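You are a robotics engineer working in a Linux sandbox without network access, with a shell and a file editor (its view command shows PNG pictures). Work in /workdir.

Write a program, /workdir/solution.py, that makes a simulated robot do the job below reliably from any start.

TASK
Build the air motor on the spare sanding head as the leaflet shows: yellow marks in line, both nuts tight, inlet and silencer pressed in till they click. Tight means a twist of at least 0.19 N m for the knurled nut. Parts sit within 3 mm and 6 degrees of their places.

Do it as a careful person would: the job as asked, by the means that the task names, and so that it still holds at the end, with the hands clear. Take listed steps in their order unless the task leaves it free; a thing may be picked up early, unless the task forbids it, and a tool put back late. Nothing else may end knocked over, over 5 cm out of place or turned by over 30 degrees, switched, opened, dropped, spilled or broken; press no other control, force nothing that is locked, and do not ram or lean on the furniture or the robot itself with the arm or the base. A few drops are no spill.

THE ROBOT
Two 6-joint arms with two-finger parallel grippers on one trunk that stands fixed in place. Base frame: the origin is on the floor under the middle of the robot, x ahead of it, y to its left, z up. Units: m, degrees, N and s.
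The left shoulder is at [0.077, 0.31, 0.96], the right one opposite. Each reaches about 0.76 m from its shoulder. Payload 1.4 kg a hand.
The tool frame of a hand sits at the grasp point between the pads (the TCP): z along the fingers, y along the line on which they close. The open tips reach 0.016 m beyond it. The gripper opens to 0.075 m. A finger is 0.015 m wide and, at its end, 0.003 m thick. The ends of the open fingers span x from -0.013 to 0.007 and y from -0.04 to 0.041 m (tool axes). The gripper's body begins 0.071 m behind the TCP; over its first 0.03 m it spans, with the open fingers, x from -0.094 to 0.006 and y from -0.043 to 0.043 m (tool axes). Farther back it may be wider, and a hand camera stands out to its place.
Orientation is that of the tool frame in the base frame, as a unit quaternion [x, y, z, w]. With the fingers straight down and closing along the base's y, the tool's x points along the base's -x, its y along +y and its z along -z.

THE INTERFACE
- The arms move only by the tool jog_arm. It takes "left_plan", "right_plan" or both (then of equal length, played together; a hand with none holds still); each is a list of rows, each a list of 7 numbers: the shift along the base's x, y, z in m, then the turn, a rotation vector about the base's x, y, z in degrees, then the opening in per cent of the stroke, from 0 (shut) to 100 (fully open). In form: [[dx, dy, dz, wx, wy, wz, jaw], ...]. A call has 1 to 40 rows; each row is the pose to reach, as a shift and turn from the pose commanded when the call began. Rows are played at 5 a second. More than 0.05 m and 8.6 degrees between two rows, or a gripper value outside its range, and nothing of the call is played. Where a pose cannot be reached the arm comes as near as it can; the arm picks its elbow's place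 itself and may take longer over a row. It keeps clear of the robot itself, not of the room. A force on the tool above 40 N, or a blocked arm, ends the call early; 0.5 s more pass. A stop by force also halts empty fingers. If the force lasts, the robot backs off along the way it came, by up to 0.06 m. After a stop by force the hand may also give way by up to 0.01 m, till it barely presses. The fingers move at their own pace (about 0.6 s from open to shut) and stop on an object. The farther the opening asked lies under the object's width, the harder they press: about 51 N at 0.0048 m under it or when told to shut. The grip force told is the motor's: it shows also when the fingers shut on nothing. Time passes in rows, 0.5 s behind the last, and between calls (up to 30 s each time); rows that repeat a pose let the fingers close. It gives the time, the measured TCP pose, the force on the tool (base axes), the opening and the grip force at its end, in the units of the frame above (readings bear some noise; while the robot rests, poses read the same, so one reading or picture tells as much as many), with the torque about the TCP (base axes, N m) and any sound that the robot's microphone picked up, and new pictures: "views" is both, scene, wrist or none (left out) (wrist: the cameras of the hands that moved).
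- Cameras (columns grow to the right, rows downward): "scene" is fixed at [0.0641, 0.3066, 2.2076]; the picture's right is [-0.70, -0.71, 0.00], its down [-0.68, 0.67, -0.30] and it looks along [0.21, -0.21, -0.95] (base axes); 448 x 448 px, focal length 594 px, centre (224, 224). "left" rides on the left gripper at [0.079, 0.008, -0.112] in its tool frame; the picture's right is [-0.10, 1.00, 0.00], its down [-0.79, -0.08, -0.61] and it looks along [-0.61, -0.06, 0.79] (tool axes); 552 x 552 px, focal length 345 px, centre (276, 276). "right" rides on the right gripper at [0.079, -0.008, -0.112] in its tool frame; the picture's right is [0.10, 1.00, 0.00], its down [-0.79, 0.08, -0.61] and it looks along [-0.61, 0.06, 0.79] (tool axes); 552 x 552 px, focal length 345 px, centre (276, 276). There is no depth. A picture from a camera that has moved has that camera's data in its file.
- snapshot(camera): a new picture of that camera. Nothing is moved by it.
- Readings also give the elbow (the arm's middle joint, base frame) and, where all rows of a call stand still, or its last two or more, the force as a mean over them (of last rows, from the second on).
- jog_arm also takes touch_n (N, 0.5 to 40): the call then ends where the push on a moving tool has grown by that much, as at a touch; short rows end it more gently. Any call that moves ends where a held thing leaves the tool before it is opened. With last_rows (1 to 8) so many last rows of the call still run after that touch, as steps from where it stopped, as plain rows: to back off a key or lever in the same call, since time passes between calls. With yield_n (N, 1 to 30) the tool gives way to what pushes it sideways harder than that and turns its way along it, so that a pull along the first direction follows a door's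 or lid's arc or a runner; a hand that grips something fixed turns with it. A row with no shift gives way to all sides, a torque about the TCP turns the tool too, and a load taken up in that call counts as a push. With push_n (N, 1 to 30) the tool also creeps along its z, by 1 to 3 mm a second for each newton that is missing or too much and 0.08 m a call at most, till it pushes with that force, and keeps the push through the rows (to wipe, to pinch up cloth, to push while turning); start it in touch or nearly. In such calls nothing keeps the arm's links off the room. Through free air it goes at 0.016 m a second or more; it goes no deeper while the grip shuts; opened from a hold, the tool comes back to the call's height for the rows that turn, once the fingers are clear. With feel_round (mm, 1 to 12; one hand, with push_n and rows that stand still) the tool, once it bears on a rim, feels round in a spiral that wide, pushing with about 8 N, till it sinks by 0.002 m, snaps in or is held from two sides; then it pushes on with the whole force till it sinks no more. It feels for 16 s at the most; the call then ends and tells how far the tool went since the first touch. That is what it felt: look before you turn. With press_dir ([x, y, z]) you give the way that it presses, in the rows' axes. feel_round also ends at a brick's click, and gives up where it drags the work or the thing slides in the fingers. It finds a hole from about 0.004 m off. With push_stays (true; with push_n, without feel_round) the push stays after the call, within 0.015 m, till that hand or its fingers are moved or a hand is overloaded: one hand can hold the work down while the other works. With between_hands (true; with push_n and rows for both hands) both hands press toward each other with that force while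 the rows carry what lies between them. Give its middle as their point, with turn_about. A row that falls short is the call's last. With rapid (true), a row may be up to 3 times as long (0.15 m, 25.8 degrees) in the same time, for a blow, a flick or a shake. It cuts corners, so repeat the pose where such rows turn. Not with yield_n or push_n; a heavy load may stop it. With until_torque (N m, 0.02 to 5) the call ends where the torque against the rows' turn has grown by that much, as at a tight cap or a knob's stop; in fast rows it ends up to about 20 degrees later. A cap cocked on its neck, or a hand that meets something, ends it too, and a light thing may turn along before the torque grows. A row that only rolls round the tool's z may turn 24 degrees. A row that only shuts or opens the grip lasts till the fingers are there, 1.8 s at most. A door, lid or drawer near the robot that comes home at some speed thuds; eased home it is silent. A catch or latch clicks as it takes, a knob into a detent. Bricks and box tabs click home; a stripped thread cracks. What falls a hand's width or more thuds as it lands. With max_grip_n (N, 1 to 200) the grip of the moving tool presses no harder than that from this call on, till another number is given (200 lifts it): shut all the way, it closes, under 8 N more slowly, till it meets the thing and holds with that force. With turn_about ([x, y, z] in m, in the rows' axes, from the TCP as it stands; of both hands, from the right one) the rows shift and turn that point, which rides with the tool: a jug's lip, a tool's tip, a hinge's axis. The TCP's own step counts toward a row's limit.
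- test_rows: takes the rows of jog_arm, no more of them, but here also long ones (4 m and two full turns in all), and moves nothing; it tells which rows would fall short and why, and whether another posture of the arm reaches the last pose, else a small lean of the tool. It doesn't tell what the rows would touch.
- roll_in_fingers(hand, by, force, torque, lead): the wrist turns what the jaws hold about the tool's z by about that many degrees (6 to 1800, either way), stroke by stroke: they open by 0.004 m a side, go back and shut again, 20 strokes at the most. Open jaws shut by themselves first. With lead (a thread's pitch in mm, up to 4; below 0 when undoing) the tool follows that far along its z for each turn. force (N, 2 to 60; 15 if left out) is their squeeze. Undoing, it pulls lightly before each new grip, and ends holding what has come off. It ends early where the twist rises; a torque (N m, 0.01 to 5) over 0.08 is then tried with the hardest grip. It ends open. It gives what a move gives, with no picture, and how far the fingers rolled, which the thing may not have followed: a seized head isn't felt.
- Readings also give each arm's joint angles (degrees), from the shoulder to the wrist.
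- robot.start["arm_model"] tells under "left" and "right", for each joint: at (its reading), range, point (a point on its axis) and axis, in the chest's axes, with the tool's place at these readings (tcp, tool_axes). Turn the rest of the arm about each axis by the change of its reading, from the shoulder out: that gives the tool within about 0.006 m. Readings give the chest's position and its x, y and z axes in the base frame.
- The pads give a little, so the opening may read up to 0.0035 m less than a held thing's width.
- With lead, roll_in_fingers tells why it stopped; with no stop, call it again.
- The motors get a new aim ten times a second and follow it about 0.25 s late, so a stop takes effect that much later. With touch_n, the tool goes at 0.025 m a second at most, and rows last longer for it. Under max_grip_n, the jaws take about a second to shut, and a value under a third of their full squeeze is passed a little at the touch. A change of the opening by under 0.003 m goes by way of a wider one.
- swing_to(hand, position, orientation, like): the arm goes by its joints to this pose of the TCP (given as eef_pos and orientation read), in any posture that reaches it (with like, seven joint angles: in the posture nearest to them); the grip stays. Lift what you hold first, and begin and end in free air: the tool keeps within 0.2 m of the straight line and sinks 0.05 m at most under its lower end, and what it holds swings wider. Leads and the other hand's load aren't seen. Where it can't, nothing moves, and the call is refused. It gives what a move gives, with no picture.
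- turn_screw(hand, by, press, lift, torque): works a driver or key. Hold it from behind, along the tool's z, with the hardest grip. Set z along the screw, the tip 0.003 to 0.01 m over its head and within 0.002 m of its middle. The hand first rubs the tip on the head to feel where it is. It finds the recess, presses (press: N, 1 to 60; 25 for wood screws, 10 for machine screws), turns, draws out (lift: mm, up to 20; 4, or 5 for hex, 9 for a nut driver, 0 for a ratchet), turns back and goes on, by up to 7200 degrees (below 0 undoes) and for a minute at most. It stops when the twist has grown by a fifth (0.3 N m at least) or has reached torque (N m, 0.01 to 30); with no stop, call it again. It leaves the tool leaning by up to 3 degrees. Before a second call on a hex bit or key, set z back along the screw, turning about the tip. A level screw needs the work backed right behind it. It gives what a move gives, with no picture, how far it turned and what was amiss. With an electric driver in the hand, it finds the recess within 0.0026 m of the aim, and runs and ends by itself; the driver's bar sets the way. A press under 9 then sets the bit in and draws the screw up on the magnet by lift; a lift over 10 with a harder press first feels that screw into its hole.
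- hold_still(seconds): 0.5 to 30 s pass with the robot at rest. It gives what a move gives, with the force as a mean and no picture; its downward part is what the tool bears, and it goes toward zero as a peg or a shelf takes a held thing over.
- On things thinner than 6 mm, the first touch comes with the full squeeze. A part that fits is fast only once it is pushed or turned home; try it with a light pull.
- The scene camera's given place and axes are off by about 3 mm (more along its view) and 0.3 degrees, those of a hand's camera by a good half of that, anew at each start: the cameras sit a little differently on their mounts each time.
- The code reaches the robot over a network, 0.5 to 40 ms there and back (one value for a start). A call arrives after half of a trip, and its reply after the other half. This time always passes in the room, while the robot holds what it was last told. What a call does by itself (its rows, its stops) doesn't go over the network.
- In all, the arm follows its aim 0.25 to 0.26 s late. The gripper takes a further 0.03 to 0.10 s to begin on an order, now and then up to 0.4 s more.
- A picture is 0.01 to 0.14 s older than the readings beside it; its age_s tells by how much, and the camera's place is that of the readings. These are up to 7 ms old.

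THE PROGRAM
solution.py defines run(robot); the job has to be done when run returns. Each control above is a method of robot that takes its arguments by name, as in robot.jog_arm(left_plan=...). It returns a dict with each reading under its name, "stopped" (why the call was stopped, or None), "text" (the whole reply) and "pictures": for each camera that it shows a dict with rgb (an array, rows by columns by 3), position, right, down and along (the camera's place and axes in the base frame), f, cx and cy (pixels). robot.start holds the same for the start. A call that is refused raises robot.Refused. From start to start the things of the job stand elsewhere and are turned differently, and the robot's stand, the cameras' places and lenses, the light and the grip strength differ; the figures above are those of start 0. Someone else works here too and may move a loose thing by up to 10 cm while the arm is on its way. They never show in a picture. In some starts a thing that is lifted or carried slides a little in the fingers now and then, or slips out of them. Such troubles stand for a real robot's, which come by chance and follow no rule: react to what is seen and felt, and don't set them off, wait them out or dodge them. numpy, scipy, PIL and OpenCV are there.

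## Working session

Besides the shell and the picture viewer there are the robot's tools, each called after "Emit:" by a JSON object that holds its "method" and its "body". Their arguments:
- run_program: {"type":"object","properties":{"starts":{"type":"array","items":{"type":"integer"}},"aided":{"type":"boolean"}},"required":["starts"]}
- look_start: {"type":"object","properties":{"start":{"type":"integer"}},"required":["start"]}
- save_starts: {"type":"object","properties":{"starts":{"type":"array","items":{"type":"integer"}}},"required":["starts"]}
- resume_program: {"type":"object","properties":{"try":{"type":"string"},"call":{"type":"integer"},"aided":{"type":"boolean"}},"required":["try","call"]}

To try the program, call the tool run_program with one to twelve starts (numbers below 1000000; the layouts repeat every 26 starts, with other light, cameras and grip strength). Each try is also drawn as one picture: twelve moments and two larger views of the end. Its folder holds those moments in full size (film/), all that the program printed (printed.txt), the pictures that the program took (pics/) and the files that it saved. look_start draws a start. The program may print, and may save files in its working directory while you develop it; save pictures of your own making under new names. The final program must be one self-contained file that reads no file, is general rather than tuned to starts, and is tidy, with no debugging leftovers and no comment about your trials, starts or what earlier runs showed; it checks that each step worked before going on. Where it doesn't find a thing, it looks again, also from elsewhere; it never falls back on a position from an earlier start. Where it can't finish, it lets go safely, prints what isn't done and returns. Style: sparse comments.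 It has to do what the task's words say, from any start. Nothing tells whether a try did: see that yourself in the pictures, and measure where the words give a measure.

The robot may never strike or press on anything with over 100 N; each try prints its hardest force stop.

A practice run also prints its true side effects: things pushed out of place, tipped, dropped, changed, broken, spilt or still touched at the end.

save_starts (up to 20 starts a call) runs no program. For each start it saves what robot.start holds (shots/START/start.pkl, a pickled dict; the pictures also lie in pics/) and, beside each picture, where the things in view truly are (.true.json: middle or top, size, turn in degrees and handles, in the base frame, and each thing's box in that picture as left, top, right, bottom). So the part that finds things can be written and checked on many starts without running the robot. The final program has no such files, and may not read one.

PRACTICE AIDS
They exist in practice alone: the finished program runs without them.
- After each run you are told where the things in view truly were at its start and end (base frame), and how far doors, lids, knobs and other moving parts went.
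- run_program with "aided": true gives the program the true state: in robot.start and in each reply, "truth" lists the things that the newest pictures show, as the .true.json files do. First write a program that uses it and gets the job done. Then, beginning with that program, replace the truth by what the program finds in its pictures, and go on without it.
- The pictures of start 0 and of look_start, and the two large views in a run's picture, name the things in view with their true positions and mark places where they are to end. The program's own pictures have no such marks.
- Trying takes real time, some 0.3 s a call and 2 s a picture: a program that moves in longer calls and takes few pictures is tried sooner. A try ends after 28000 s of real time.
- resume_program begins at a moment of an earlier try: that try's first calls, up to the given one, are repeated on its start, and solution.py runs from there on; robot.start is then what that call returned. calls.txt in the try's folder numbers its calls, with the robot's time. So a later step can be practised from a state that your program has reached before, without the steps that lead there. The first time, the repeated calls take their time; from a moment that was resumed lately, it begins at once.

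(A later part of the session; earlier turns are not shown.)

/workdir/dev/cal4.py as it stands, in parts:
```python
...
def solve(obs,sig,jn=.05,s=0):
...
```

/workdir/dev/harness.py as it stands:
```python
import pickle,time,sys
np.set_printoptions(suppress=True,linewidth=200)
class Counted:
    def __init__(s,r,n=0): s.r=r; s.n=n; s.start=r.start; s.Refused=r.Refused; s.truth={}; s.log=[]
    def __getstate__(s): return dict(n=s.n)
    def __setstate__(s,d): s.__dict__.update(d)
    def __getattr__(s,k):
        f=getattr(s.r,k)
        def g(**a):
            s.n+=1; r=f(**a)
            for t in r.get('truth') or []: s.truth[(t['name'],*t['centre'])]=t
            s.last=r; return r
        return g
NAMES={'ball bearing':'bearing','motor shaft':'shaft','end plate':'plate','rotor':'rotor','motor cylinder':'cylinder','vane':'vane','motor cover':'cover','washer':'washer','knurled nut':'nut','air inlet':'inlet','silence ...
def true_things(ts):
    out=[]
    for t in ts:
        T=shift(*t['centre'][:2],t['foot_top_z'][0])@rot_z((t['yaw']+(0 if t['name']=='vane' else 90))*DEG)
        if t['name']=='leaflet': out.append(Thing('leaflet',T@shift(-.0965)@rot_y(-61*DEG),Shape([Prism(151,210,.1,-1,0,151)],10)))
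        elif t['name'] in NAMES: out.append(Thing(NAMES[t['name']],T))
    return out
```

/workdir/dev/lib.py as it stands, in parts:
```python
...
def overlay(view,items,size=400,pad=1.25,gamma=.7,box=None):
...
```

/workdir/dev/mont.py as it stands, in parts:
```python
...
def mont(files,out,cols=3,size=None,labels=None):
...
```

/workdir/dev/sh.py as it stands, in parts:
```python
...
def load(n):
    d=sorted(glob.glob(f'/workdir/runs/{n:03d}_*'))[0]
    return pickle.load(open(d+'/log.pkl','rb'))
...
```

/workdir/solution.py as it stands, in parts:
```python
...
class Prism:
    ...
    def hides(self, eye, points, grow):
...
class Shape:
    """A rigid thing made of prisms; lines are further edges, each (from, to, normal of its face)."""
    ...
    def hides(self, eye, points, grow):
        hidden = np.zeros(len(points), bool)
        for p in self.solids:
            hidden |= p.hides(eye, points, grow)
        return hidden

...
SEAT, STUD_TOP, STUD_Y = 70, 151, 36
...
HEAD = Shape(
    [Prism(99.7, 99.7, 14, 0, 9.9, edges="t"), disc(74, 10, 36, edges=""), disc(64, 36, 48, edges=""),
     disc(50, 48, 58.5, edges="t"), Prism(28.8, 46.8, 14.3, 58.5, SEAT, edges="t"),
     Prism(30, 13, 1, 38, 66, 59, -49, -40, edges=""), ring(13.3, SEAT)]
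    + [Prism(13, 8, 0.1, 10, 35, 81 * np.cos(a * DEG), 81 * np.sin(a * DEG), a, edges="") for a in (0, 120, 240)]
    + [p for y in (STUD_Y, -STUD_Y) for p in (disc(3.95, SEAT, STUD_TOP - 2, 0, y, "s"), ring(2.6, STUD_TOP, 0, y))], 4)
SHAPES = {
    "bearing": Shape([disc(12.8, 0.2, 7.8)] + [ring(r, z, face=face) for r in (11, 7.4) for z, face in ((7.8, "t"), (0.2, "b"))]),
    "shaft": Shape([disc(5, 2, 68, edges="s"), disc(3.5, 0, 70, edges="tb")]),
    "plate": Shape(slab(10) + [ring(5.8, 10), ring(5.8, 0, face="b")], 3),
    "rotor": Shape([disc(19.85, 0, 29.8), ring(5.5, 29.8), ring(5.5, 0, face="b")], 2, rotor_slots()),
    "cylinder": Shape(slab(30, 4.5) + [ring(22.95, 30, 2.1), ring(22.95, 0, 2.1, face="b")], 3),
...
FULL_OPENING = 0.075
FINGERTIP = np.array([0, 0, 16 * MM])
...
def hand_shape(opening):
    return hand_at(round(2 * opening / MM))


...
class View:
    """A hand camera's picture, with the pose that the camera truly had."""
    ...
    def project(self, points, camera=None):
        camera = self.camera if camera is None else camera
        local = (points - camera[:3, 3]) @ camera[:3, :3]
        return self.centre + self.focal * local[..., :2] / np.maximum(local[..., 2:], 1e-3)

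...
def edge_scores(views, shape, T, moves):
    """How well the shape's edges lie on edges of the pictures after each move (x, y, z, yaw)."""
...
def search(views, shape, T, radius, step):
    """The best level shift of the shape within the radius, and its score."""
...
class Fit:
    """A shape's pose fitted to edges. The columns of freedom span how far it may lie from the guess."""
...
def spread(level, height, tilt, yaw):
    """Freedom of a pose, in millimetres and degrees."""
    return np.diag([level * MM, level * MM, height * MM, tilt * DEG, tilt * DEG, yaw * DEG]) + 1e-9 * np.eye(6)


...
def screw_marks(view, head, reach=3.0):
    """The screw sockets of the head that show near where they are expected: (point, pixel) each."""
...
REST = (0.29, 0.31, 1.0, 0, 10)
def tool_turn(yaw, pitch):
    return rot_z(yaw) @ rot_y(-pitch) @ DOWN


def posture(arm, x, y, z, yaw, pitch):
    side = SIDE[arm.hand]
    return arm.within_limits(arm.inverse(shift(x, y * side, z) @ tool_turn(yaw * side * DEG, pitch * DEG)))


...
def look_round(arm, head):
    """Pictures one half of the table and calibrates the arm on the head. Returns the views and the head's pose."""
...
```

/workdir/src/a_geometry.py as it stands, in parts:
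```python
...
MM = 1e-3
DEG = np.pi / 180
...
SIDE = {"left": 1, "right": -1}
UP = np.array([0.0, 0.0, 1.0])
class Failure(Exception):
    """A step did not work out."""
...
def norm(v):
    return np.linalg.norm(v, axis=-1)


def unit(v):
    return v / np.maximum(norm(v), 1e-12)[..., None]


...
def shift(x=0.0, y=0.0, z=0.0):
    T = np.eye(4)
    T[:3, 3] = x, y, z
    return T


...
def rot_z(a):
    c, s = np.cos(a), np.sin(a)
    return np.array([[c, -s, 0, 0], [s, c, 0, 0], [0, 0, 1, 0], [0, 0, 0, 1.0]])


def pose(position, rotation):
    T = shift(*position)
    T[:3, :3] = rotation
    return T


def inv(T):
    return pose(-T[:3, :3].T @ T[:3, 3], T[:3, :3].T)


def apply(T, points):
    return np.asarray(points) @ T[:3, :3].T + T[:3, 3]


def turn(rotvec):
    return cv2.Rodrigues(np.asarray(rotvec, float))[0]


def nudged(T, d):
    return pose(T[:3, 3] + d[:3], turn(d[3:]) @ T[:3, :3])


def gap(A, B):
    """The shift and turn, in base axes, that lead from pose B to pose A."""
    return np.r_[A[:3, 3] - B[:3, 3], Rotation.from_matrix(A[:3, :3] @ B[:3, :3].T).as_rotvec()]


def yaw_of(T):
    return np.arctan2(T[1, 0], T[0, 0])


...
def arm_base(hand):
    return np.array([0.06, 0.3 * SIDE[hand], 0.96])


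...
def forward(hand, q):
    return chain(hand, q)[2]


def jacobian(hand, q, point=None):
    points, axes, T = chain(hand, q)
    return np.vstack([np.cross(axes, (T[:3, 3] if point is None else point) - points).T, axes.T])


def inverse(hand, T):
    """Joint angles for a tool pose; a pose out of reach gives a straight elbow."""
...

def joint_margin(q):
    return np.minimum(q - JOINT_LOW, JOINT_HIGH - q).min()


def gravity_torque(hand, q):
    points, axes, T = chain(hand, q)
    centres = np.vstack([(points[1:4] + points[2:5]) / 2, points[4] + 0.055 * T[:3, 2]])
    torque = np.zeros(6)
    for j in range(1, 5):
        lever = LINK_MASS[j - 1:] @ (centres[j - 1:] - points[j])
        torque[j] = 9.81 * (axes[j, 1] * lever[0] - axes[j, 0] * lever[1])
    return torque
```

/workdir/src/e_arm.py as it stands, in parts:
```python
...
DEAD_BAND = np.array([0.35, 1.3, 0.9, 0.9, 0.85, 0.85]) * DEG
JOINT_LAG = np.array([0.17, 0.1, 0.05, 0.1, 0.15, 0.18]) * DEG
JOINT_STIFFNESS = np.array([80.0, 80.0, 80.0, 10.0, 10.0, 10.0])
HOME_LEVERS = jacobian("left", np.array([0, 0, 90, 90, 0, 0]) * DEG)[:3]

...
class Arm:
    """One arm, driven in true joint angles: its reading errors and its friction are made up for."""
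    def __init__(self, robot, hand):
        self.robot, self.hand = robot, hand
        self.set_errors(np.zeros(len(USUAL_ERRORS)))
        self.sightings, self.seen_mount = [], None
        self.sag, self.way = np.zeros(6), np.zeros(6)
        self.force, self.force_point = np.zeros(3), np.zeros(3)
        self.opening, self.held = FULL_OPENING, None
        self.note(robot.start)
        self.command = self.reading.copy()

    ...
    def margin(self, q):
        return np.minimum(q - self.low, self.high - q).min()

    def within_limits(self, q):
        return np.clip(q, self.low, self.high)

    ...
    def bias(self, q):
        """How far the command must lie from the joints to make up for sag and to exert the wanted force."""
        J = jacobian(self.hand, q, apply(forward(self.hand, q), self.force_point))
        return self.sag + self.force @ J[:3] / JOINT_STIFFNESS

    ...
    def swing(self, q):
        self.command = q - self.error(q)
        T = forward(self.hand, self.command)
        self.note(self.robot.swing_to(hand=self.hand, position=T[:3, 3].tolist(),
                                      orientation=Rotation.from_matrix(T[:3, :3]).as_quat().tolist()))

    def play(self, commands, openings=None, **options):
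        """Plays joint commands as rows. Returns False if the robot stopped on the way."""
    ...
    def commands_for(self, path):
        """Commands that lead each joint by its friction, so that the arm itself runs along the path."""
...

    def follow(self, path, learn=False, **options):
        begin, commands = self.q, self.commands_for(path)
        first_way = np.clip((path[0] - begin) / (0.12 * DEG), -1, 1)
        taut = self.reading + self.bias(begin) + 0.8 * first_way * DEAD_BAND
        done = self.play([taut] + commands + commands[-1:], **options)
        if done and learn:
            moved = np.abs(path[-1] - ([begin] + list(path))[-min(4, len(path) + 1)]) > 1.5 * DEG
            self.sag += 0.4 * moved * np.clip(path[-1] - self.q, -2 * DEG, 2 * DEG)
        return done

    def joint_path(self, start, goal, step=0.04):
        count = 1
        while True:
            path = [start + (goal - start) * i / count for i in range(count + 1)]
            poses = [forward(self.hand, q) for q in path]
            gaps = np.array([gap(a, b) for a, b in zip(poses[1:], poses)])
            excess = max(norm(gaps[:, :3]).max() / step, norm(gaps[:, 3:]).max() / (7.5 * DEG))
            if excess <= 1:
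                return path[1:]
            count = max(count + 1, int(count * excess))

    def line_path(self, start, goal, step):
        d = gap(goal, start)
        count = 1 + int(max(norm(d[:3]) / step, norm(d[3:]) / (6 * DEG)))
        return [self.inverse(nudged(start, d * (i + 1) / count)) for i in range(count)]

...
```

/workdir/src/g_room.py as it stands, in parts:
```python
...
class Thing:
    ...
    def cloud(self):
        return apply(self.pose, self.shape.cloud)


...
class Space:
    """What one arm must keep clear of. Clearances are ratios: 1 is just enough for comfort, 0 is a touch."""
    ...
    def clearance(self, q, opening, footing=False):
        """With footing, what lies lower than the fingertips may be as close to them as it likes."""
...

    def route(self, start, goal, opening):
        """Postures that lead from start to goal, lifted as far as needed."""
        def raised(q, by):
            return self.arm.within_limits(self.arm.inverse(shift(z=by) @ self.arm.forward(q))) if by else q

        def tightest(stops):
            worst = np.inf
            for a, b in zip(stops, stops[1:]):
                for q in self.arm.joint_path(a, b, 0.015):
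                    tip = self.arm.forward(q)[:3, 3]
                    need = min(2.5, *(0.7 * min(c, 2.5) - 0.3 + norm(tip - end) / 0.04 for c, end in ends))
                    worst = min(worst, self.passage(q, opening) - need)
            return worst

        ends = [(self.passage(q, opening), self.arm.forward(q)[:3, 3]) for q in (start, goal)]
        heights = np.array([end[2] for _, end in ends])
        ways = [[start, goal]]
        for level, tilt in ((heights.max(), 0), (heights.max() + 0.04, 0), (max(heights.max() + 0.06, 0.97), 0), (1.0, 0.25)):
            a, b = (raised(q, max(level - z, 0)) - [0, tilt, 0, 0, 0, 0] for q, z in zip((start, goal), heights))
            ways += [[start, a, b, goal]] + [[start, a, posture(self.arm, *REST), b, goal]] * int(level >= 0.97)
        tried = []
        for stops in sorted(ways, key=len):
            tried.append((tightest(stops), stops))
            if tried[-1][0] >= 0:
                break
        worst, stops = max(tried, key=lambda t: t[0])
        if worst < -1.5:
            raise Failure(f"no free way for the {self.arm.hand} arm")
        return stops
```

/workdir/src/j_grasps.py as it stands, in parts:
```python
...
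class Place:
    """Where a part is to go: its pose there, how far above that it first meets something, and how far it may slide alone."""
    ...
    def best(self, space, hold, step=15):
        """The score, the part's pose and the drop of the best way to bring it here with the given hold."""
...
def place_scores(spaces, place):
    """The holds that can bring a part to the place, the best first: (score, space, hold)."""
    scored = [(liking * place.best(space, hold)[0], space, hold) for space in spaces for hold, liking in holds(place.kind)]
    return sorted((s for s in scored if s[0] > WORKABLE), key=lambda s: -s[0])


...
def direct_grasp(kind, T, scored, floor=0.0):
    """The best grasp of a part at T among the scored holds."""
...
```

```bash
cd /workdir && python3 - <<'E'
s=open('src/e_arm.py').read()
a=s.index("    def follow(self"); b=s.index("    def joint_path")
s=s[:a]+'''    def follow(self, path, learn=False, ease=False, **options):
        """Runs along the postures. With ease, the motors let off at the end and friction holds the arm."""
        begin, commands = self.q, self.commands_for(path)
        first_way = np.clip((path[0] - begin) / (0.12 * DEG), -1, 1)
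        taut = self.reading + self.bias(begin) + 0.8 * first_way * DEAD_BAND
        slack = commands[-1] - self.way * (DEAD_BAND + JOINT_LAG) * [0.3, 1, 1, 1, 1, 1]
        done = self.play([taut] + commands + commands[-1:] + [slack] * ease, **options)
        if done and learn:
            moved = np.abs(path[-1] - ([begin] + list(path))[-min(4, len(path) + 1)]) > 1.5 * DEG
            self.sag += 0.4 * moved * np.clip(path[-1] - self.q, -2 * DEG, 2 * DEG)
        return done

    def go(self, goal, step=0.012, **options):
        return self.follow(self.line_path(self.tool, goal, step), **options)

    def grip(self, opening, squeeze=200):
        self.play([self.command] * 2, [opening] * 2, max_grip_n=squeeze)

    def fine_levers(self, point):
        return jacobian(self.hand, self.q, apply(self.into_base, point))[:3, FINE_JOINTS]

    def tap(self, turns, tolerances):
        """Turns the fine joints by fractions of a degree, with pulses that barely overcome their friction."""
        start, levers = np.array(self.reply[self.hand + "_eef_pos"]), jacobian(self.hand, self.reading)[:3, FINE_JOINTS]
        left = turns
        for _ in range(9):
            ways = np.sign(left) * (np.abs(left) > tolerances)
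            if not ways.any():
                break
            size, side = np.abs(left) / DEG, ((ways > 0).astype(int), np.arange(3))
            long = (size * np.abs(ways)).max() > 0.45
            strength = (0.95 + 1.15 * size if long else 1.2 + 2.4 * size) + self.boost[side]
            pulse, rest = self.command.copy(), self.command.copy()
            centre = (self.reading + self.bias(self.q))[FINE_JOINTS]
            pulse[FINE_JOINTS] = np.where(ways, centre + ways * strength * DEAD_BAND[FINE_JOINTS], pulse[FINE_JOINTS])
            rest[FINE_JOINTS] = np.where(ways, centre + left, rest[FINE_JOINTS])
            self.play([pulse] * (1 + long) + [rest])
            before, left = left, turns - np.linalg.solve(levers, np.array(self.reply[self.hand + "_eef_pos"]) - start)
            share = (before - left) * ways / np.maximum(np.abs(before), 1e-9)
            self.boost[side] = np.clip(self.boost[side] + np.abs(ways) * np.clip(0.28 * (0.85 - share), -0.25, 0.25), -0.6, 1.2)
            log('   tap', (before / DEG * abs(ways)).round(2), ((before - left) / DEG).round(2), level=2)  #D

'''+s[b:]
s=s.replace("HOME_LEVERS =","FINE_JOINTS = [1, 3, 4]\nHOME_LEVERS =")
s=s.replace("self.sag, self.way = np.zeros(6), np.zeros(6)","self.sag, self.way, self.boost = np.zeros(6), np.zeros(6), np.array([[0.4, 0, 0], [0.15, 0, 0]])")
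s=s.replace("self.opening, self.held = FULL_OPENING, None","self.opening, self.held, self.in_hand = FULL_OPENING, None, None")
s=s.replace("return [self.inverse(nudged(start, d * (i + 1) / count)) for i in range(count)]","return [self.within_limits(self.inverse(nudged(start, d * (i + 1) / count))) for i in range(count)]")
s=s.replace('''    def within_limits(self, q):
        return np.clip(q, self.low, self.high)''','''    def within_limits(self, q):
        return np.clip(q, self.low - DEG, self.high + DEG)''')
open('src/e_arm.py','w').write(s)
s=open('src/a_geometry.py').read()
a=s.index("def joint_margin"); b=s.index("def gravity_torque")
open('src/a_geometry.py','w').write(s[:a]+s[b:])
E
cat > src/k_hands.py <<'E'
# ---------------------------------------------------------------- handling parts

class Lost(Failure):
    """A part is not where it should be."""


class Bench:
    """The two arms and all that stands on the table."""

    def __init__(self, robot):
        self.arms = [Arm(robot, hand) for hand in SIDE]
        self.things, self.walls, self.head = [], np.zeros((0, 3)), None

    def other(self, arm):
        return self.arms[arm is self.arms[0]]

    def space(self, arm, without=(), postures=()):
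        away = [a.held for a in self.arms] + list(without)
        return Space(arm, [t for t in self.things if t not in away], self.walls, self.other(arm), postures)

    def travel(self, arm, q, opening=None, without=()):
        """Goes to a posture; the other arm makes room if it has to."""
        other = self.other(arm)
        arm.opening = arm.opening if opening is None else opening
        width = max(arm.opening, arm.width)
        for last_try in (False, True):
            space = self.space(arm, without, [other.q])
            try:
                if not last_try and space.clearance(q, width) < min(1, self.space(arm, without).clearance(q, width)):
                    raise Failure("the other arm is in the way")
                stops = space.route(arm.q, q, width, 1.5 if last_try else 0.3)
                break
            except Failure:
                if last_try:
                    raise
                self.park(other)
        self.run_through(arm, stops)

    def run_through(self, arm, stops):
        path = [q for a, b in zip(stops, stops[1:]) for q in arm.joint_path(a, b, 0.03 if arm.held else 0.04)]
        path.insert(-1, 0.7 * path[-1] + 0.3 * ([stops[0]] + path)[-2])
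        if not arm.follow(path, learn=True) or np.abs(arm.q - stops[-1]).max() > 6 * DEG:
            raise Failure(f"the {arm.hand} arm stopped on its way: {arm.reply['stopped']}")

    def park(self, arm):
        rest = posture(arm, *REST)
        if np.abs(arm.q - rest).max() > 5 * DEG:
            self.run_through(arm, self.space(arm, postures=[self.other(arm).q]).route(arm.q, rest, arm.width, 1.5))

    def look(self, arm, subject):
        """A picture that knows what may hide the subject."""
        view, other = arm.view(), self.other(arm)
        eye = view.camera[:3, 3]
        line = eye + np.linspace(0.1, 1, 10)[:, None] * (subject.middle - eye)
        view.screens = [(t.shape, t.pose) for t in self.things if t is not subject and t.kind != "leaflet"
                        and norm(line - t.middle).min() < t.shape.reach + t.shape.height / 2 + subject.shape.reach + 0.02]
        view.screens.append((hand_shape(other.width), other.tool))
        return view

    def relocate(self, arm, part, radius):
        """Corrects the pose of a part at rest from a new picture."""
        view = self.look(arm, part)
        fit = fit_resting([view], part, radius)
        log('  relocate', part.kind, (gap(fit.pose, part.pose) / U).round(1), round(fit.support, 2), fit.count, keep=([view], part, fit.pose))  #D
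        if fit.support < 0.45 or fit.count < 10:
            raise Lost(f"the {part.kind} is not where it was")
        part.pose = fit.pose

    def pick(self, part, grasp):
        arm, grip, hold = grasp.arm, GRIPS[part.kind], inv(part.pose) @ grasp.tool
        rise = max(0.035, part.cloud[:, 2].max() + 0.02 - apply(grasp.tool, FINGERTIP)[2])
        self.travel(arm, arm.within_limits(arm.inverse(shift(z=rise) @ grasp.tool)), grasp.opening)
        self.relocate(arm, part, 14 * MM)
        arm.go(shift(z=2 * MM) @ part.pose @ hold, ease=True, learn=True)
        tolerance = np.array([0.5 if part.shape.height < 0.012 else 1.0, 1.2, 0.8]) * MM
        for _ in range(3):
            self.relocate(arm, part, 4 * MM)
            tip = apply(arm.tool, FINGERTIP)
            miss = apply(part.pose @ hold, FINGERTIP) - tip
            log('  pick miss', (miss / MM).round(1), (gap(part.pose @ hold, arm.tool)[3:] / DEG).round(1))  #D
            if norm(miss) < 7 * MM:
                levers = arm.fine_levers(tip)
                arm.tap(np.linalg.solve(levers, miss), tolerance / norm(levers.T))
                break
            arm.go(part.pose @ hold, ease=True)
        arm.grip(0, grip.squeeze)
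        log('  width', round(arm.width / MM, 1), arm.reply[arm.hand + '_finger_force'])  #D
        if abs(arm.width / MM + 1.2 - grip.width) > 3.2:
            arm.grip(grasp.opening)
            arm.go(shift(z=rise) @ arm.tool)
            raise Lost(f"the fingers missed the {part.kind}")
        arm.in_hand = inv(arm.tool) @ part.pose
        arm.in_hand[1, 3] = inv(hold)[1, 3]
        arm.held, arm.force, arm.force_point = part, grip.weight * UP, apply(inv(arm.tool), part.middle)
        goal = shift(z=0.04) @ arm.tool
        arm.go(goal, 0.01)
        log('  lifted', ((arm.q - arm.inverse(goal)) / DEG).round(2), (jacobian(arm.hand, arm.q, apply(arm.tool, arm.force_point))[2] / JOINT_STIFFNESS / DEG).round(2))  #D

    def watch(self, arm, point, postures, part):
        """Brings the other hand's camera to where it sees the point from the side while the arm works there."""
        eye = self.other(arm)
        space, tool = self.space(eye, [part], postures), arm.forward(postures[0])
        across = unit((point - apply(tool, arm.mount[:3, 3]))[:2])
        probes = point + np.vstack([np.eye(3), -np.eye(3)]) * [0.008, 0.008, 0.004]
        screens = [(hand_shape(GRIPS[part.kind].width * MM), tool), (HEAD, self.head)]

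        def merit(camera):
            ray = unit(point - camera[:3, 3])
            hidden = np.any([shape.hides(apply(inv(T), camera[:3, 3]), apply(inv(T), probes + 4 * MM * UP), 0) for shape, T in screens], axis=0)
            return (1 - (unit(ray[:2]) @ across) ** 2 - hidden.mean() - 0.8 * abs(ray[2] + 0.55)
                    - 3 * norm(point - camera[:3, 3]) - 2 * norm(ray - camera[:3, 2]) ** 2)

        found, towards = [], np.arctan2(*(point - arm_base(eye.hand))[1::-1])
        for yaw, pitch, distance, aim in itertools.product(range(-60, 61, 15), (0, 12, 24, 34), (0.21, 0.24, 0.28, 0.33), (0, 0.2)):
            R = tool_turn(towards + yaw * DEG, pitch * DEG)
            T = shift(*(point - apply(R @ eye.mount, distance * np.array([0, -aim, 1])))) @ R
            q = eye.inverse(T)
            if eye.margin(q) > 0:
                found.append((merit(T @ eye.mount), q))
        found.append((merit(eye.tool @ eye.mount) + (0.12 if eye.opening == FULL_OPENING else -9), eye.q))
        for _, q in sorted(found, key=lambda f: -f[0]):
            if space.clearance(q, FULL_OPENING) > 2:
                if np.abs(q - eye.q).max() > 0:
                    self.travel(eye, q, FULL_OPENING)
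                return

    def views_of_head(self, subject, arms=None):
        """Pictures from both hands, their cameras placed by what they see of the head."""
        views = []
        for arm in arms or self.arms:
            view = self.look(arm, subject)
            screens = view.screens
            view.screens = [s for s in screens if s[0] is not HEAD] + [(subject.shape, subject.pose)]
            place_camera(view, self.head, [(t.shape, t.pose) for t in self.things if t.built and t is not subject])
            view.screens = screens
            views.append(view)
        return views

    def locate_held(self, arm, loose):
        """Measures where the held part is."""
        part = arm.held
        part.pose = arm.tool @ arm.in_hand
        views = self.views_of_head(part)
        own = views[self.arms.index(arm)]
        fit = fit_held(views, part.shape, own.tool, arm.in_hand, loose)
        log('  held', (gap(inv(own.tool) @ fit.pose, arm.in_hand) / U).round(1), round(fit.support, 2), fit.count, keep=(views, part, fit.pose))  #D
        if fit.support < 0.35:
            raise Lost(f"the {part.kind} is not seen in the fingers")
        part.pose, arm.in_hand = fit.pose, inv(own.tool) @ fit.pose
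        return inv(arm.tool) @ fit.pose

    def engage(self, arm, goal, depth):
        """Lines the held part up over the goal, where it first meets its counterpart, and sinks it in."""
        part, sunk = arm.held, False
        for attempt in range(14):
            carried = self.locate_held(arm, attempt == 0)
            if not GRIPS[part.kind].symmetry:
                goal = goal @ rot_z(yaw_of(inv(goal) @ part.pose))
            miss = gap(goal, part.pose)
            levers = arm.fine_levers(part.pose[:3, 3])
            turns = np.linalg.solve(levers, miss[:3])
            aside = norm(levers[:, 1:] @ turns[1:])
            log(' engage', (miss / U).round(1), 'aside', round(aside / MM, 2))  #D
            if sunk and miss[2] > 0.4 * depth and norm(miss[:2]) < 2.5 * MM:
                return carried
            if sunk or norm(miss[3:]) > 1.2 * DEG or aside > 4 * MM or not -9 * MM < miss[2] < -0.8 * MM:
                above = shift(z=4.5 * MM) @ goal @ inv(carried)
                higher = shift(z=14 * MM) @ above
                arm.follow(arm.line_path(arm.tool, higher, 0.008) + arm.line_path(higher, above, 0.005), ease=True)
                sunk = False
                continue
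            arm.tap(turns, np.array([1, 0.2 * MM, 0.2 * MM]) / norm(levers.T))
            if aside < 0.8 * MM:
                height = (arm.tool @ carried)[2, 3] - goal[2, 3]
                self.sink(arm, height + depth + 1.5 * MM, levers)
                sunk = True
        raise Failure(f"the {part.kind} did not go in")

    def sink(self, arm, by, levers):
        """Lowers the tool by the shoulder alone, so that it keeps to a known arc."""
        taut = arm.reading[1] + arm.bias(arm.q)[1] + DEAD_BAND[1]
        commands = np.tile(arm.command, (2 + int(by / (2.5 * MM)), 1))
        commands[:, 1] = taut - np.linspace(0, by, len(commands)) / levers[2, 0]
        arm.way[:] = 0, 1, 0, 0, 0, 0
        arm.play(list(commands))

    def shake(self, arm, size=1.0):
        """Rocks the joints just beyond their friction, so that a part that binds can find its way."""
        centre = arm.command - arm.way * (DEAD_BAND + JOINT_LAG) * [1, 0, 1, 1, 1, 1]
        reach = DEAD_BAND * [1.2, 0, 0.9, 1.5, 1.5, 1.5] * size
        arm.play([centre + reach * np.cos(k * np.pi / 3 + np.array([0, 0, 1.6, 1.6, 0, 3])) for k in range(12)] + [centre])

    def slide(self, arm, carried, goal):
        """Leads the engaged part straight down to the goal. Returns how far it stays short of it."""
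        part = arm.held
        if not GRIPS[part.kind].symmetry:
            goal = goal @ rot_z(yaw_of(inv(goal) @ part.pose))
        stalls = 0
        while True:
            height = (arm.tool @ carried)[2, 3] - goal[2, 3]
            if height < 2 * MM or stalls > 1:
                return height
            aim = max(height - 0.022, 0)
            start, end = (shift(z=z) @ goal @ inv(carried) for z in (height, aim))
            arm.follow(arm.line_path(start, end, 0.005))
            if (arm.tool @ carried)[2, 3] - goal[2, 3] > aim + 3 * MM:
                self.shake(arm)
            log('  slide', (gap(arm.tool @ carried, goal) / U).round(1), round(aim / MM))  #D
            stalls += (arm.tool @ carried)[2, 3] - goal[2, 3] > height - 2 * MM

    def let_go(self, arm, carried, rise):
        """Eases the arm, opens the fingers and draws them straight up."""
        part = arm.held
        arm.force = np.zeros(3)
        arm.way[:] = 0
        arm.play([arm.reading + arm.bias(arm.q)])
        part.pose = arm.tool @ carried
        space, width = self.space(arm), GRIPS[part.kind].width * MM
        plays = [play for play in (10 * MM, 6 * MM) if space.clearance(arm.q, width + play, footing=True) > 0.9]
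        arm.grip(width + max(plays + [RELEASE]))
        arm.held = None
        arm.go(shift(z=rise) @ arm.tool, 0.015)

    def inspect(self, part, seat, highest):
        """Measures how a part that was let go lies over its seat: shift and turn."""
        views = self.views_of_head(part)
        fit = fit_seated(views, part, seat, highest)
        log('  inspect', (gap(fit.pose, seat) / U).round(1), round(fit.support, 2), fit.count, keep=(views, part, fit.pose))  #D
        part.pose = fit.pose
        return fit
E
cat > src/i_locate.py <<'E'
# ---------------------------------------------------------------- placing known things in pictures

def best_fit(fits):
    return max(fits, key=lambda fit: fit.support * fit.count / (fit.count + 6) - 0.004 * fit.surprise ** 2)


def fit_resting(views, part, radius):
    """A part that rests near its last known pose."""
    step = max(0.5 * MM, radius / 16)
    turns = (0, -5, 5) if radius > 8 * MM and (GRIPS[part.kind].symmetry or part.kind == "rotor") else (0,)
    starts = [search(views, part.shape, part.pose @ rot_z(a * DEG), radius, step)[0] for a in turns]
    freedom = spread(radius / MM / 2, 1.5, 0.3, 4 if GRIPS[part.kind].symmetry or part.kind == "rotor" else 0)
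    return best_fit(Fit(views, part.shape, part.pose, freedom, (3, 2, 1.5), start) for start in starts + [part.pose])


def fit_held(views, shape, tool, in_hand, loose):
    """A part between the fingers; if loose, it may have slid and swung in them."""
    guess = tool @ in_hand
    scale = np.array([2.5, 0.8, 2.5, 1.5, 4, 1.5] if loose else [0.8, 0.5, 0.8, 1, 2, 1]) * np.repeat([MM, DEG], 3)
    R, lever = tool[:3, :3], guess[:3, 3] - apply(tool, FINGERTIP * 0.8)
    freedom = np.block([[R, np.cross(R.T, lever).T], [np.zeros((3, 3)), R]]) * scale
    fit = Fit(views, shape, guess, freedom, (5, 4, 3, 2, 1.5) if loose else (3, 2, 1.5))
    if loose and fit.support < 0.7:
        moves = [np.array([x, 0, z, 0, a, 0]) for x, z, a in itertools.product((-1.2, 0, 1.2), repeat=3)]
        fit = best_fit([fit] + [Fit(views, shape, guess, freedom, (5, 3, 2, 1.5), nudged(guess, freedom @ m)) for m in moves])
    return fit


def fit_seated(views, part, seat, highest):
    """A part somewhere on the upright line over its seat."""
    if not GRIPS[part.kind].symmetry:
        seat = seat @ rot_z(yaw_of(inv(seat) @ part.pose))
    heights = np.arange(0, highest + 2 * MM, 1.5 * MM)
    scores = [edge_scores(views, part.shape, shift(z=z) @ seat, np.zeros((1, 4)))[0] for z in heights]
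    heights = {0.0, *heights[np.argsort(scores)[-3:]]}
    return best_fit(Fit(views, part.shape, shift(z=z) @ seat, spread(0.7, 1.5, 1.5, 3)) for z in heights)


def place_camera(view, head, built):
    """Corrects a view's camera by the head in it."""
    arm = view.arm
    J = jacobian(arm.hand, arm.q, apply(arm.into_base, head[:3, 3]))
    freedom = np.hstack([J * 0.12 * DEG, spread(0.8, 0.8, 0.05, 0.05)])
    marks = screw_marks(view, head, 4)
    start = search([view], HEAD, head, 4 * MM, 0.5 * MM)[0] if len(marks) < 2 else head
    fit = Fit([view], HEAD, head, freedom, (5, 3, 2, 1.5), start, marks)
    log('   camera', arm.hand[0], (gap(fit.pose @ shift(z=.12), head @ shift(z=.12)) / U).round(1), round(fit.support, 2), fit.count, len(marks), level=2)  #D
    if fit.support > 0.4:
        view.camera = head @ inv(fit.pose) @ view.camera
E
cat > src/m_job.py <<'E'
# ---------------------------------------------------------------- the leaflet's steps

class Job(Bench):
    def survey(self):
        for arm in sorted(self.arms, key=lambda a: -abs(a.tool[1, 3])):
            arm.swing(posture(arm, *REST))
        views = []
        for arm in self.arms:
            seen, self.head = look_round(arm, self.head)
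            views += seen
        self.things = [Thing("head", self.head, HEAD)] + true_things(self.arms[0].robot.truth.values())
        self.walls = np.array([[0, -1, self.head[1, 3] + 0.58]])

    def at(self, x, y, z):
        return self.head @ shift(x * MM, y * MM, z * MM)

    def fetch(self, place):
        options = []
        for part in self.things:
            if part.kind == place.kind and not part.built:
                scored = place_scores([self.space(arm, [part]) for arm in self.arms], place)
                options.append((direct_grasp(part.kind, part.pose, scored), part))
        grasp, part = max(options, key=lambda o: o[0].score)
        log('FETCH', part.kind, part.pose[:3, 3].round(3), grasp.arm.hand, round(grasp.score, 2), 'pitch', round(np.arcsin(-grasp.tool[2, 0]) / DEG), level=0)  #D
        self.pick(part, grasp)
        return grasp.arm

    def bring(self, arm, place):
        part, hold = arm.held, inv(arm.in_hand)
        score, seat, drop = place.best(self.space(arm), hold, 5)
        entry = shift(z=place.entry) @ seat
        postures = [arm.within_limits(arm.inverse(shift(z=z) @ seat @ hold)) for z in (place.entry + 3 * MM, drop, place.entry + 0.04)]
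        self.watch(arm, entry[:3, 3], postures, part)
        clear = max(place.entry + 0.02, self.at(0, 0, STUD_TOP + 14)[2, 3] - seat[2, 3])
        self.travel(arm, arm.within_limits(arm.inverse(shift(z=clear) @ seat @ hold)))
        arm.go(shift(z=7 * MM) @ entry @ hold, 0.01, ease=True)
        return seat, entry, drop

    def fit_part(self, place):
        arm = self.fetch(place)
        part = arm.held
        seat, entry, drop = self.bring(arm, place)
        carried = self.engage(arm, entry, min(6 * MM, place.entry - drop))
        short = self.slide(arm, carried, shift(z=drop) @ seat)
        tip = apply(arm.tool, FINGERTIP)[2]
        self.let_go(arm, carried, max(self.at(0, 0, STUD_TOP)[2, 3], part.cloud[:, 2].max() - place.entry + drop) + 0.015 - tip)
        self.inspect(part, seat, place.entry)
        part.built = True

    def steps(self):
        return [lambda: self.fit_part(Place("bearing", self.at(0, 0, 62), 8, (5,))),
                lambda: self.fit_part(Place("shaft", self.at(0, 0, 58), 12, (1,))),
                lambda: self.fit_part(Place("plate", self.at(0, 0, 70), 81, (1, 10, 20))),
                lambda: self.fit_part(Place("rotor", self.at(0, 0, 80), 48, (1, 8))),
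                lambda: self.fit_part(Place("cylinder", self.at(0, 0, 80), 71, (1, 8))),
                lambda: self.fit_part(Place("plate", self.at(0, 0, 110), 41, (1,))),
                lambda: self.fit_part(Place("bearing", self.at(0, 0, 120), 8, (1,))),
                lambda: self.fit_part(Place("cover", self.at(0, 0, 120), 31, (1,))),
                lambda: self.fit_part(Place("washer", self.at(0, 36, 136), 15, (4,))),
                lambda: self.fit_part(Place("washer", self.at(0, -36, 136), 15, (4,)))]
E
python3 - <<'E'
s=open('src/g_room.py').read()
s=s.replace("def route(self, start, goal, opening):","def route(self, start, goal, opening, leeway):").replace("if worst < -1.5:","if worst < -leeway:")
open('src/g_room.py','w').write(s)
E
cat >> dev/harness.py <<'E'
U=np.r_[[MM]*3,[DEG]*3]; ROBOT=None; PRINT=-1; KEEP=[0]
def log(*a,level=1,keep=None):
    if ROBOT is None: return
    t=' '.join(' '.join(str(x).split()) if isinstance(x,np.ndarray) else str(x) for x in a).replace('[ ','[').replace(' ]',']')
    if keep:
        views,part,T=keep
        pickle.dump((views,part.kind,part.pose,T,[a.in_hand for a in JOB.arms if a.held],JOB.head),open(f'k{ROBOT.n}.pkl','wb'))
    with open('log.txt','a') as f: f.write(f'{level} {ROBOT.n} {t}\n')
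    if level<=PRINT: print(ROBOT.n,t)
def _view_state(s): return {k:v for k,v in s.__dict__.items() if k not in('tones','clear')}
View.__getstate__=_view_state
def _named_shape(k): return HEAD if k=='head' else SHAPES[k]
def _shape_reduce(s,p):
    for k,v in [('head',HEAD),*SHAPES.items()]:
        if v is s: return _named_shape,(k,)
    return object.__reduce_ex__(s,p)
Shape.__reduce_ex__=_shape_reduce
import types
_m=types.ModuleType('sol'); sys.modules['sol']=_m
for _k,_v in list(globals().items()):
    if (isinstance(_v,type) or _k=='_named_shape') and _v.__module__==_view_state.__module__: _v.__module__='sol'; setattr(_m,_k,_v)
E
cat > dev/main.py <<'E'
import traceback
def run(robot):
    global ROBOT,JOB
    if RESUME:
        JOB,first=pickle.load(open(RESUME,'rb')); ROBOT=Counted(robot,JOB.arms[0].robot.n)
        for a in JOB.arms: a.robot=ROBOT
    else:
        ROBOT=Counted(robot); JOB=Job(ROBOT); JOB.survey(); first=0
    t0=time.time()
    try:
        if 'experiment' in globals(): return experiment(JOB)
        for i,step in list(enumerate(JOB.steps()+[lambda:0]))[first:LAST+1]:
            pickle.dump((JOB,i),open(f'ck{i}_{ROBOT.n}.pkl','wb'))
            if i<LAST: step()
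    except Exception as e:
        print('step',locals().get('i'),ROBOT.n,''.join(traceback.format_exc().splitlines(True)[-5:])); log(traceback.format_exc())
    print('real',round(time.time()-t0),'cpu',round(time.process_time()))
E
cat > dev/mk.py <<'E'
"mk.py [last step] [run-folder step] [extra.py]: builds a development solution.py"
import sys,glob,subprocess
a=[x for x in sys.argv[1:] if not x.endswith('.py')]; last=int(a[0]) if a else 99; res=None
if len(a)>1: res=glob.glob(f'/workdir/runs/{a[1]}/ck{a[2]}_*.pkl')[0]; print(res)
open('/tmp/cfg.py','w').write(f'LAST={last}; RESUME={res!r}\n')
subprocess.run(['python3','/workdir/dev/build.py','/workdir/dev/harness.py','/tmp/cfg.py','/workdir/dev/main.py']+[x for x in sys.argv[1:] if x.endswith('.py')])
E
cat >> dev/lib.py <<'E'
exec(compile(open('/workdir/dev/harness.py').read(),'harness','exec'))
def kept(run,n): return pickle.load(open(f'/workdir/runs/{run}/k{n}.pkl','rb'))
E
sed -i '/harness.py/d' dev/p1.py
cat > dev/show.py <<'E'
"show.py run n... [pad=] [size=]: overlays of kept views"
from lib import *
o=dict(pad=1.6,size=300,cols=4,raw=0); o.update({k:float(v) for k,v in (x.split('=') for x in sys.argv if '=' in x)}); ims=[]; lab=[]; run=sys.argv[1]
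for n in [x for x in sys.argv[2:] if '=' not in x]:
    if 'start' in n: run=n; continue
    views,kind,T0,T,_,H=kept(run,n)
    for v in views:
        c=v.project(apply(T,SHAPES[kind].cloud)); b=(*(c.max(0)+c.min(0))/2,min(np.ptp(c,axis=0).max()/2*o['pad'],300))
        ims.append(overlay(v,[(SHAPES[kind],T if not o['raw'] else shift(z=9)),(HEAD,H if not o['raw'] else shift(z=9))],int(o['size']),box=b)); lab.append(n+v.arm.hand[0])
mont(ims,'/workdir/view/a.png',min(int(o['cols']),len(ims)),labels=lab)
E
python3 dev/mk.py 5
```

```text
(no output)
```

Emit:
{"method": "run_program", "body": {"starts": [0,6,5], "aided": true}}

```text
start 0: the program ran to its end; ended at 105 s after 82 calls; force stops 0; side effects: am bearing1 is still touched; picture: runs/014_start0/film.png
truly, at the start (base frame, m): ball bearing middle [0.325, 0.25, 0.744], turned 60.0 degrees; ball bearing middle [0.341, -0.276, 0.744], turned 29.0 degrees; motor shaft middle [0.584, 0.328, 0.781], turned -85.0 degrees; end plate middle [0.417, 0.172, 0.745], turned -73.0 degrees; end plate middle [0.344, -0.154, 0.745], turned 108.0 degrees; rotor middle [0.323, 0.118, 0.755], turned 43.0 degrees; motor cylinder middle [0.311, 0.011, 0.755], turned 138.0 degrees; vane middle [0.476, 0.368, 0.761], turned -85.0 degrees; vane middle [0.508, 0.371, 0.761], turned -85.0 degrees; vane middle [0.54, 0.373, 0.761], turned -85.0 degrees; vane middle [0.572, 0.376, 0.761], turned -85.0 degrees; vane middle [0.603, 0.379, 0.761], turned -85.0 degrees; motor cover middle [0.349, -0.378, 0.754], turned -173.0 degrees; washer middle [0.456, -0.304, 0.757], turned -86.0 degrees; washer middle [0.459, -0.348, 0.757], turned -86.0 degrees; knurled nut middle [0.514, -0.471, 0.749], turned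 106.0 degrees
truly, at the end (base frame, m): ball bearing middle [0.325, 0.25, 0.744], turned 60.0 degrees; ball bearing middle [0.479, -0.011, 0.819], turned 106.0 degrees; motor shaft middle [0.584, 0.328, 0.781], turned -85.0 degrees; end plate middle [0.417, 0.172, 0.745], turned -73.0 degrees; end plate middle [0.344, -0.154, 0.745], turned 108.0 degrees; rotor middle [0.323, 0.118, 0.755], turned 43.0 degrees; motor cylinder middle [0.311, 0.011, 0.755], turned 138.0 degrees; motor cover middle [0.349, -0.378, 0.754], turned -173.0 degrees; knurled nut middle [0.514, -0.471, 0.749], turned 106.0 degrees; knurled nut middle [0.554, -0.205, 0.749], turned 27.0 degrees; air inlet middle [0.614, -0.196, 0.762], turned 46.0 degrees; silencer middle [0.64, -0.389, 0.764], turned -16.0 degrees; leaflet middle [0.752, -0.075, 0.873], turned -93.0 degrees; vane block middle [0.542, 0.352, 0.754], turned -85.0 degrees; parts board middle [0.526, -0.321, 0.75], turned -86.0 degrees
step 0 82     self.run_through(arm, stops)
    ~~~~~~~~~~~~~~~~^^^^^^^^^^^^
  File "solution.py", line 1292, in run_through
    raise Failure(f"the {arm.hand} arm stopped on its way: {arm.reply['stopped']}")
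sol.Failure: the right arm stopped on its way: None

real 15 cpu 7

start 6: the program ran to its end; ended at 277 s after 235 calls; force stops 0; side effects: none; picture: runs/014_start6/film.png
truly, at the start (base frame, m): ball bearing middle [0.245, -0.081, 0.744], turned -16.0 degrees; ball bearing middle [0.469, -0.496, 0.744], turned -75.0 degrees; motor shaft middle [0.558, 0.256, 0.781], turned -92.0 degrees; end plate middle [0.363, 0.116, 0.745], turned 69.0 degrees; end plate middle [0.414, -0.249, 0.745], turned -103.0 degrees; rotor middle [0.367, 0.264, 0.755], turned -164.0 degrees; motor cylinder middle [0.502, 0.163, 0.755], turned -140.0 degrees; vane middle [0.455, 0.309, 0.761], turned -92.0 degrees; vane middle [0.487, 0.307, 0.761], turned -92.0 degrees; vane middle [0.519, 0.306, 0.761], turned -92.0 degrees; vane middle [0.551, 0.305, 0.761], turned -92.0 degrees; vane middle [0.583, 0.304, 0.761], turned -92.0 degrees; motor cover middle [0.539, -0.217, 0.754], turned 110.0 degrees; washer middle [0.303, -0.393, 0.757], turned -81.0 degrees; washer middle [0.309, -0.437, 0.757], turned -81.0 degrees; knurled nut middle [0.242, -0.184, 0.749], turned 7.0 degrees
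truly, at the end (base frame, m): ball bearing middle [0.245, -0.081, 0.744], turned -16.0 degrees; motor shaft middle [0.44, -0.052, 0.833], turned -105.0 degrees; end plate middle [0.363, 0.116, 0.745], turned 69.0 degrees; end plate middle [0.44, -0.052, 0.815], turned -90.0 degrees; rotor middle [0.44, -0.051, 0.835], turned 63.0 degrees; motor cylinder middle [0.502, 0.163, 0.755], turned -140.0 degrees; vane middle [0.455, 0.308, 0.761], turned -92.0 degrees; vane middle [0.487, 0.307, 0.761], turned -92.0 degrees; vane middle [0.519, 0.306, 0.761], turned -92.0 degrees; vane middle [0.583, 0.304, 0.761], turned -92.0 degrees; motor cover middle [0.539, -0.217, 0.754], turned 110.0 degrees; washer middle [0.303, -0.393, 0.757], turned -81.0 degrees; washer middle [0.309, -0.437, 0.757], turned -81.0 degrees; knurled nut middle [0.242, -0.184, 0.749], turned 7.0 degrees; knurled nut middle [0.388, -0.191, 0.751], turned -155.0 degrees; air inlet middle [0.316, -0.276, 0.762], turned 101.0 degrees
step 4 235     self.relocate(arm, part, 14 * MM)
    ~~~~~~~~~~~~~^^^^^^^^^^^^^^^^^^^^
  File "solution.py", line 1315, in relocate
    raise Lost(f"the {part.kind} is not where it was")
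sol.Lost: the cylinder is not where it was

real 153 cpu 16

start 5: the program ran to its end; ended at 224 s after 203 calls; force stops 0; side effects: am plate1 is still touched; picture: runs/014_start5/film.png
truly, at the start (base frame, m): ball bearing middle [0.27, 0.006, 0.744], turned 43.0 degrees; ball bearing middle [0.277, -0.121, 0.744], turned 64.0 degrees; motor shaft middle [0.594, 0.179, 0.781], turned -93.0 degrees; end plate middle [0.351, 0.219, 0.745], turned -133.0 degrees; end plate middle [0.353, -0.304, 0.745], turned -120.0 degrees; rotor middle [0.416, 0.372, 0.755], turned -67.0 degrees; motor cylinder middle [0.41, 0.071, 0.755], turned 111.0 degrees; vane middle [0.492, 0.234, 0.761], turned -93.0 degrees; vane middle [0.524, 0.232, 0.761], turned -93.0 degrees; vane middle [0.556, 0.23, 0.761], turned -93.0 degrees; vane middle [0.588, 0.228, 0.761], turned -93.0 degrees; vane middle [0.62, 0.226, 0.761], turned -93.0 degrees; motor cover middle [0.461, -0.296, 0.754], turned -88.0 degrees; washer middle [0.327, -0.49, 0.757], turned -66.0 degrees; washer middle [0.344, -0.53, 0.757], turned -66.0 degrees; knurled nut middle [0.555, -0.264, 0.749], turned -111.0 degrees
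truly, at the end (base frame, m): ball bearing middle [0.44, -0.102, 0.806], turned 74.0 degrees; ball bearing middle [0.277, -0.121, 0.744], turned 64.0 degrees; motor shaft middle [0.441, -0.102, 0.833], turned -95.0 degrees; end plate middle [0.351, 0.219, 0.745], turned -133.0 degrees; end plate middle [0.438, -0.103, 0.896], turned -90.0 degrees; rotor middle [0.416, 0.372, 0.755], turned -67.0 degrees; motor cylinder middle [0.41, 0.071, 0.755], turned 111.0 degrees; vane middle [0.492, 0.234, 0.761], turned -93.0 degrees; motor cover middle [0.461, -0.296, 0.754], turned -88.0 degrees; washer middle [0.327, -0.49, 0.757], turned -66.0 degrees; washer middle [0.344, -0.53, 0.757], turned -66.0 degrees; knurled nut middle [0.555, -0.264, 0.749], turned -111.0 degrees; knurled nut middle [0.553, -0.42, 0.749], turned -114.0 degrees; air inlet middle [0.528, -0.329, 0.762], turned 146.0 degrees; silencer middle [0.276, -0.371, 0.764], turned -70.0 degrees; leaflet middle [0.736, -0.087, 0.873], turned -82.0 degrees
step 2 203   File "solution.py", line 1524, in fit_part
    carried = self.engage(arm, entry, min(6 * MM, place.entry - drop))
  File "solution.py", line 1426, in engage
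    raise Failure(f"the {part.kind} did not go in")
sol.Failure: the plate did not go in

real 122 cpu 12
```

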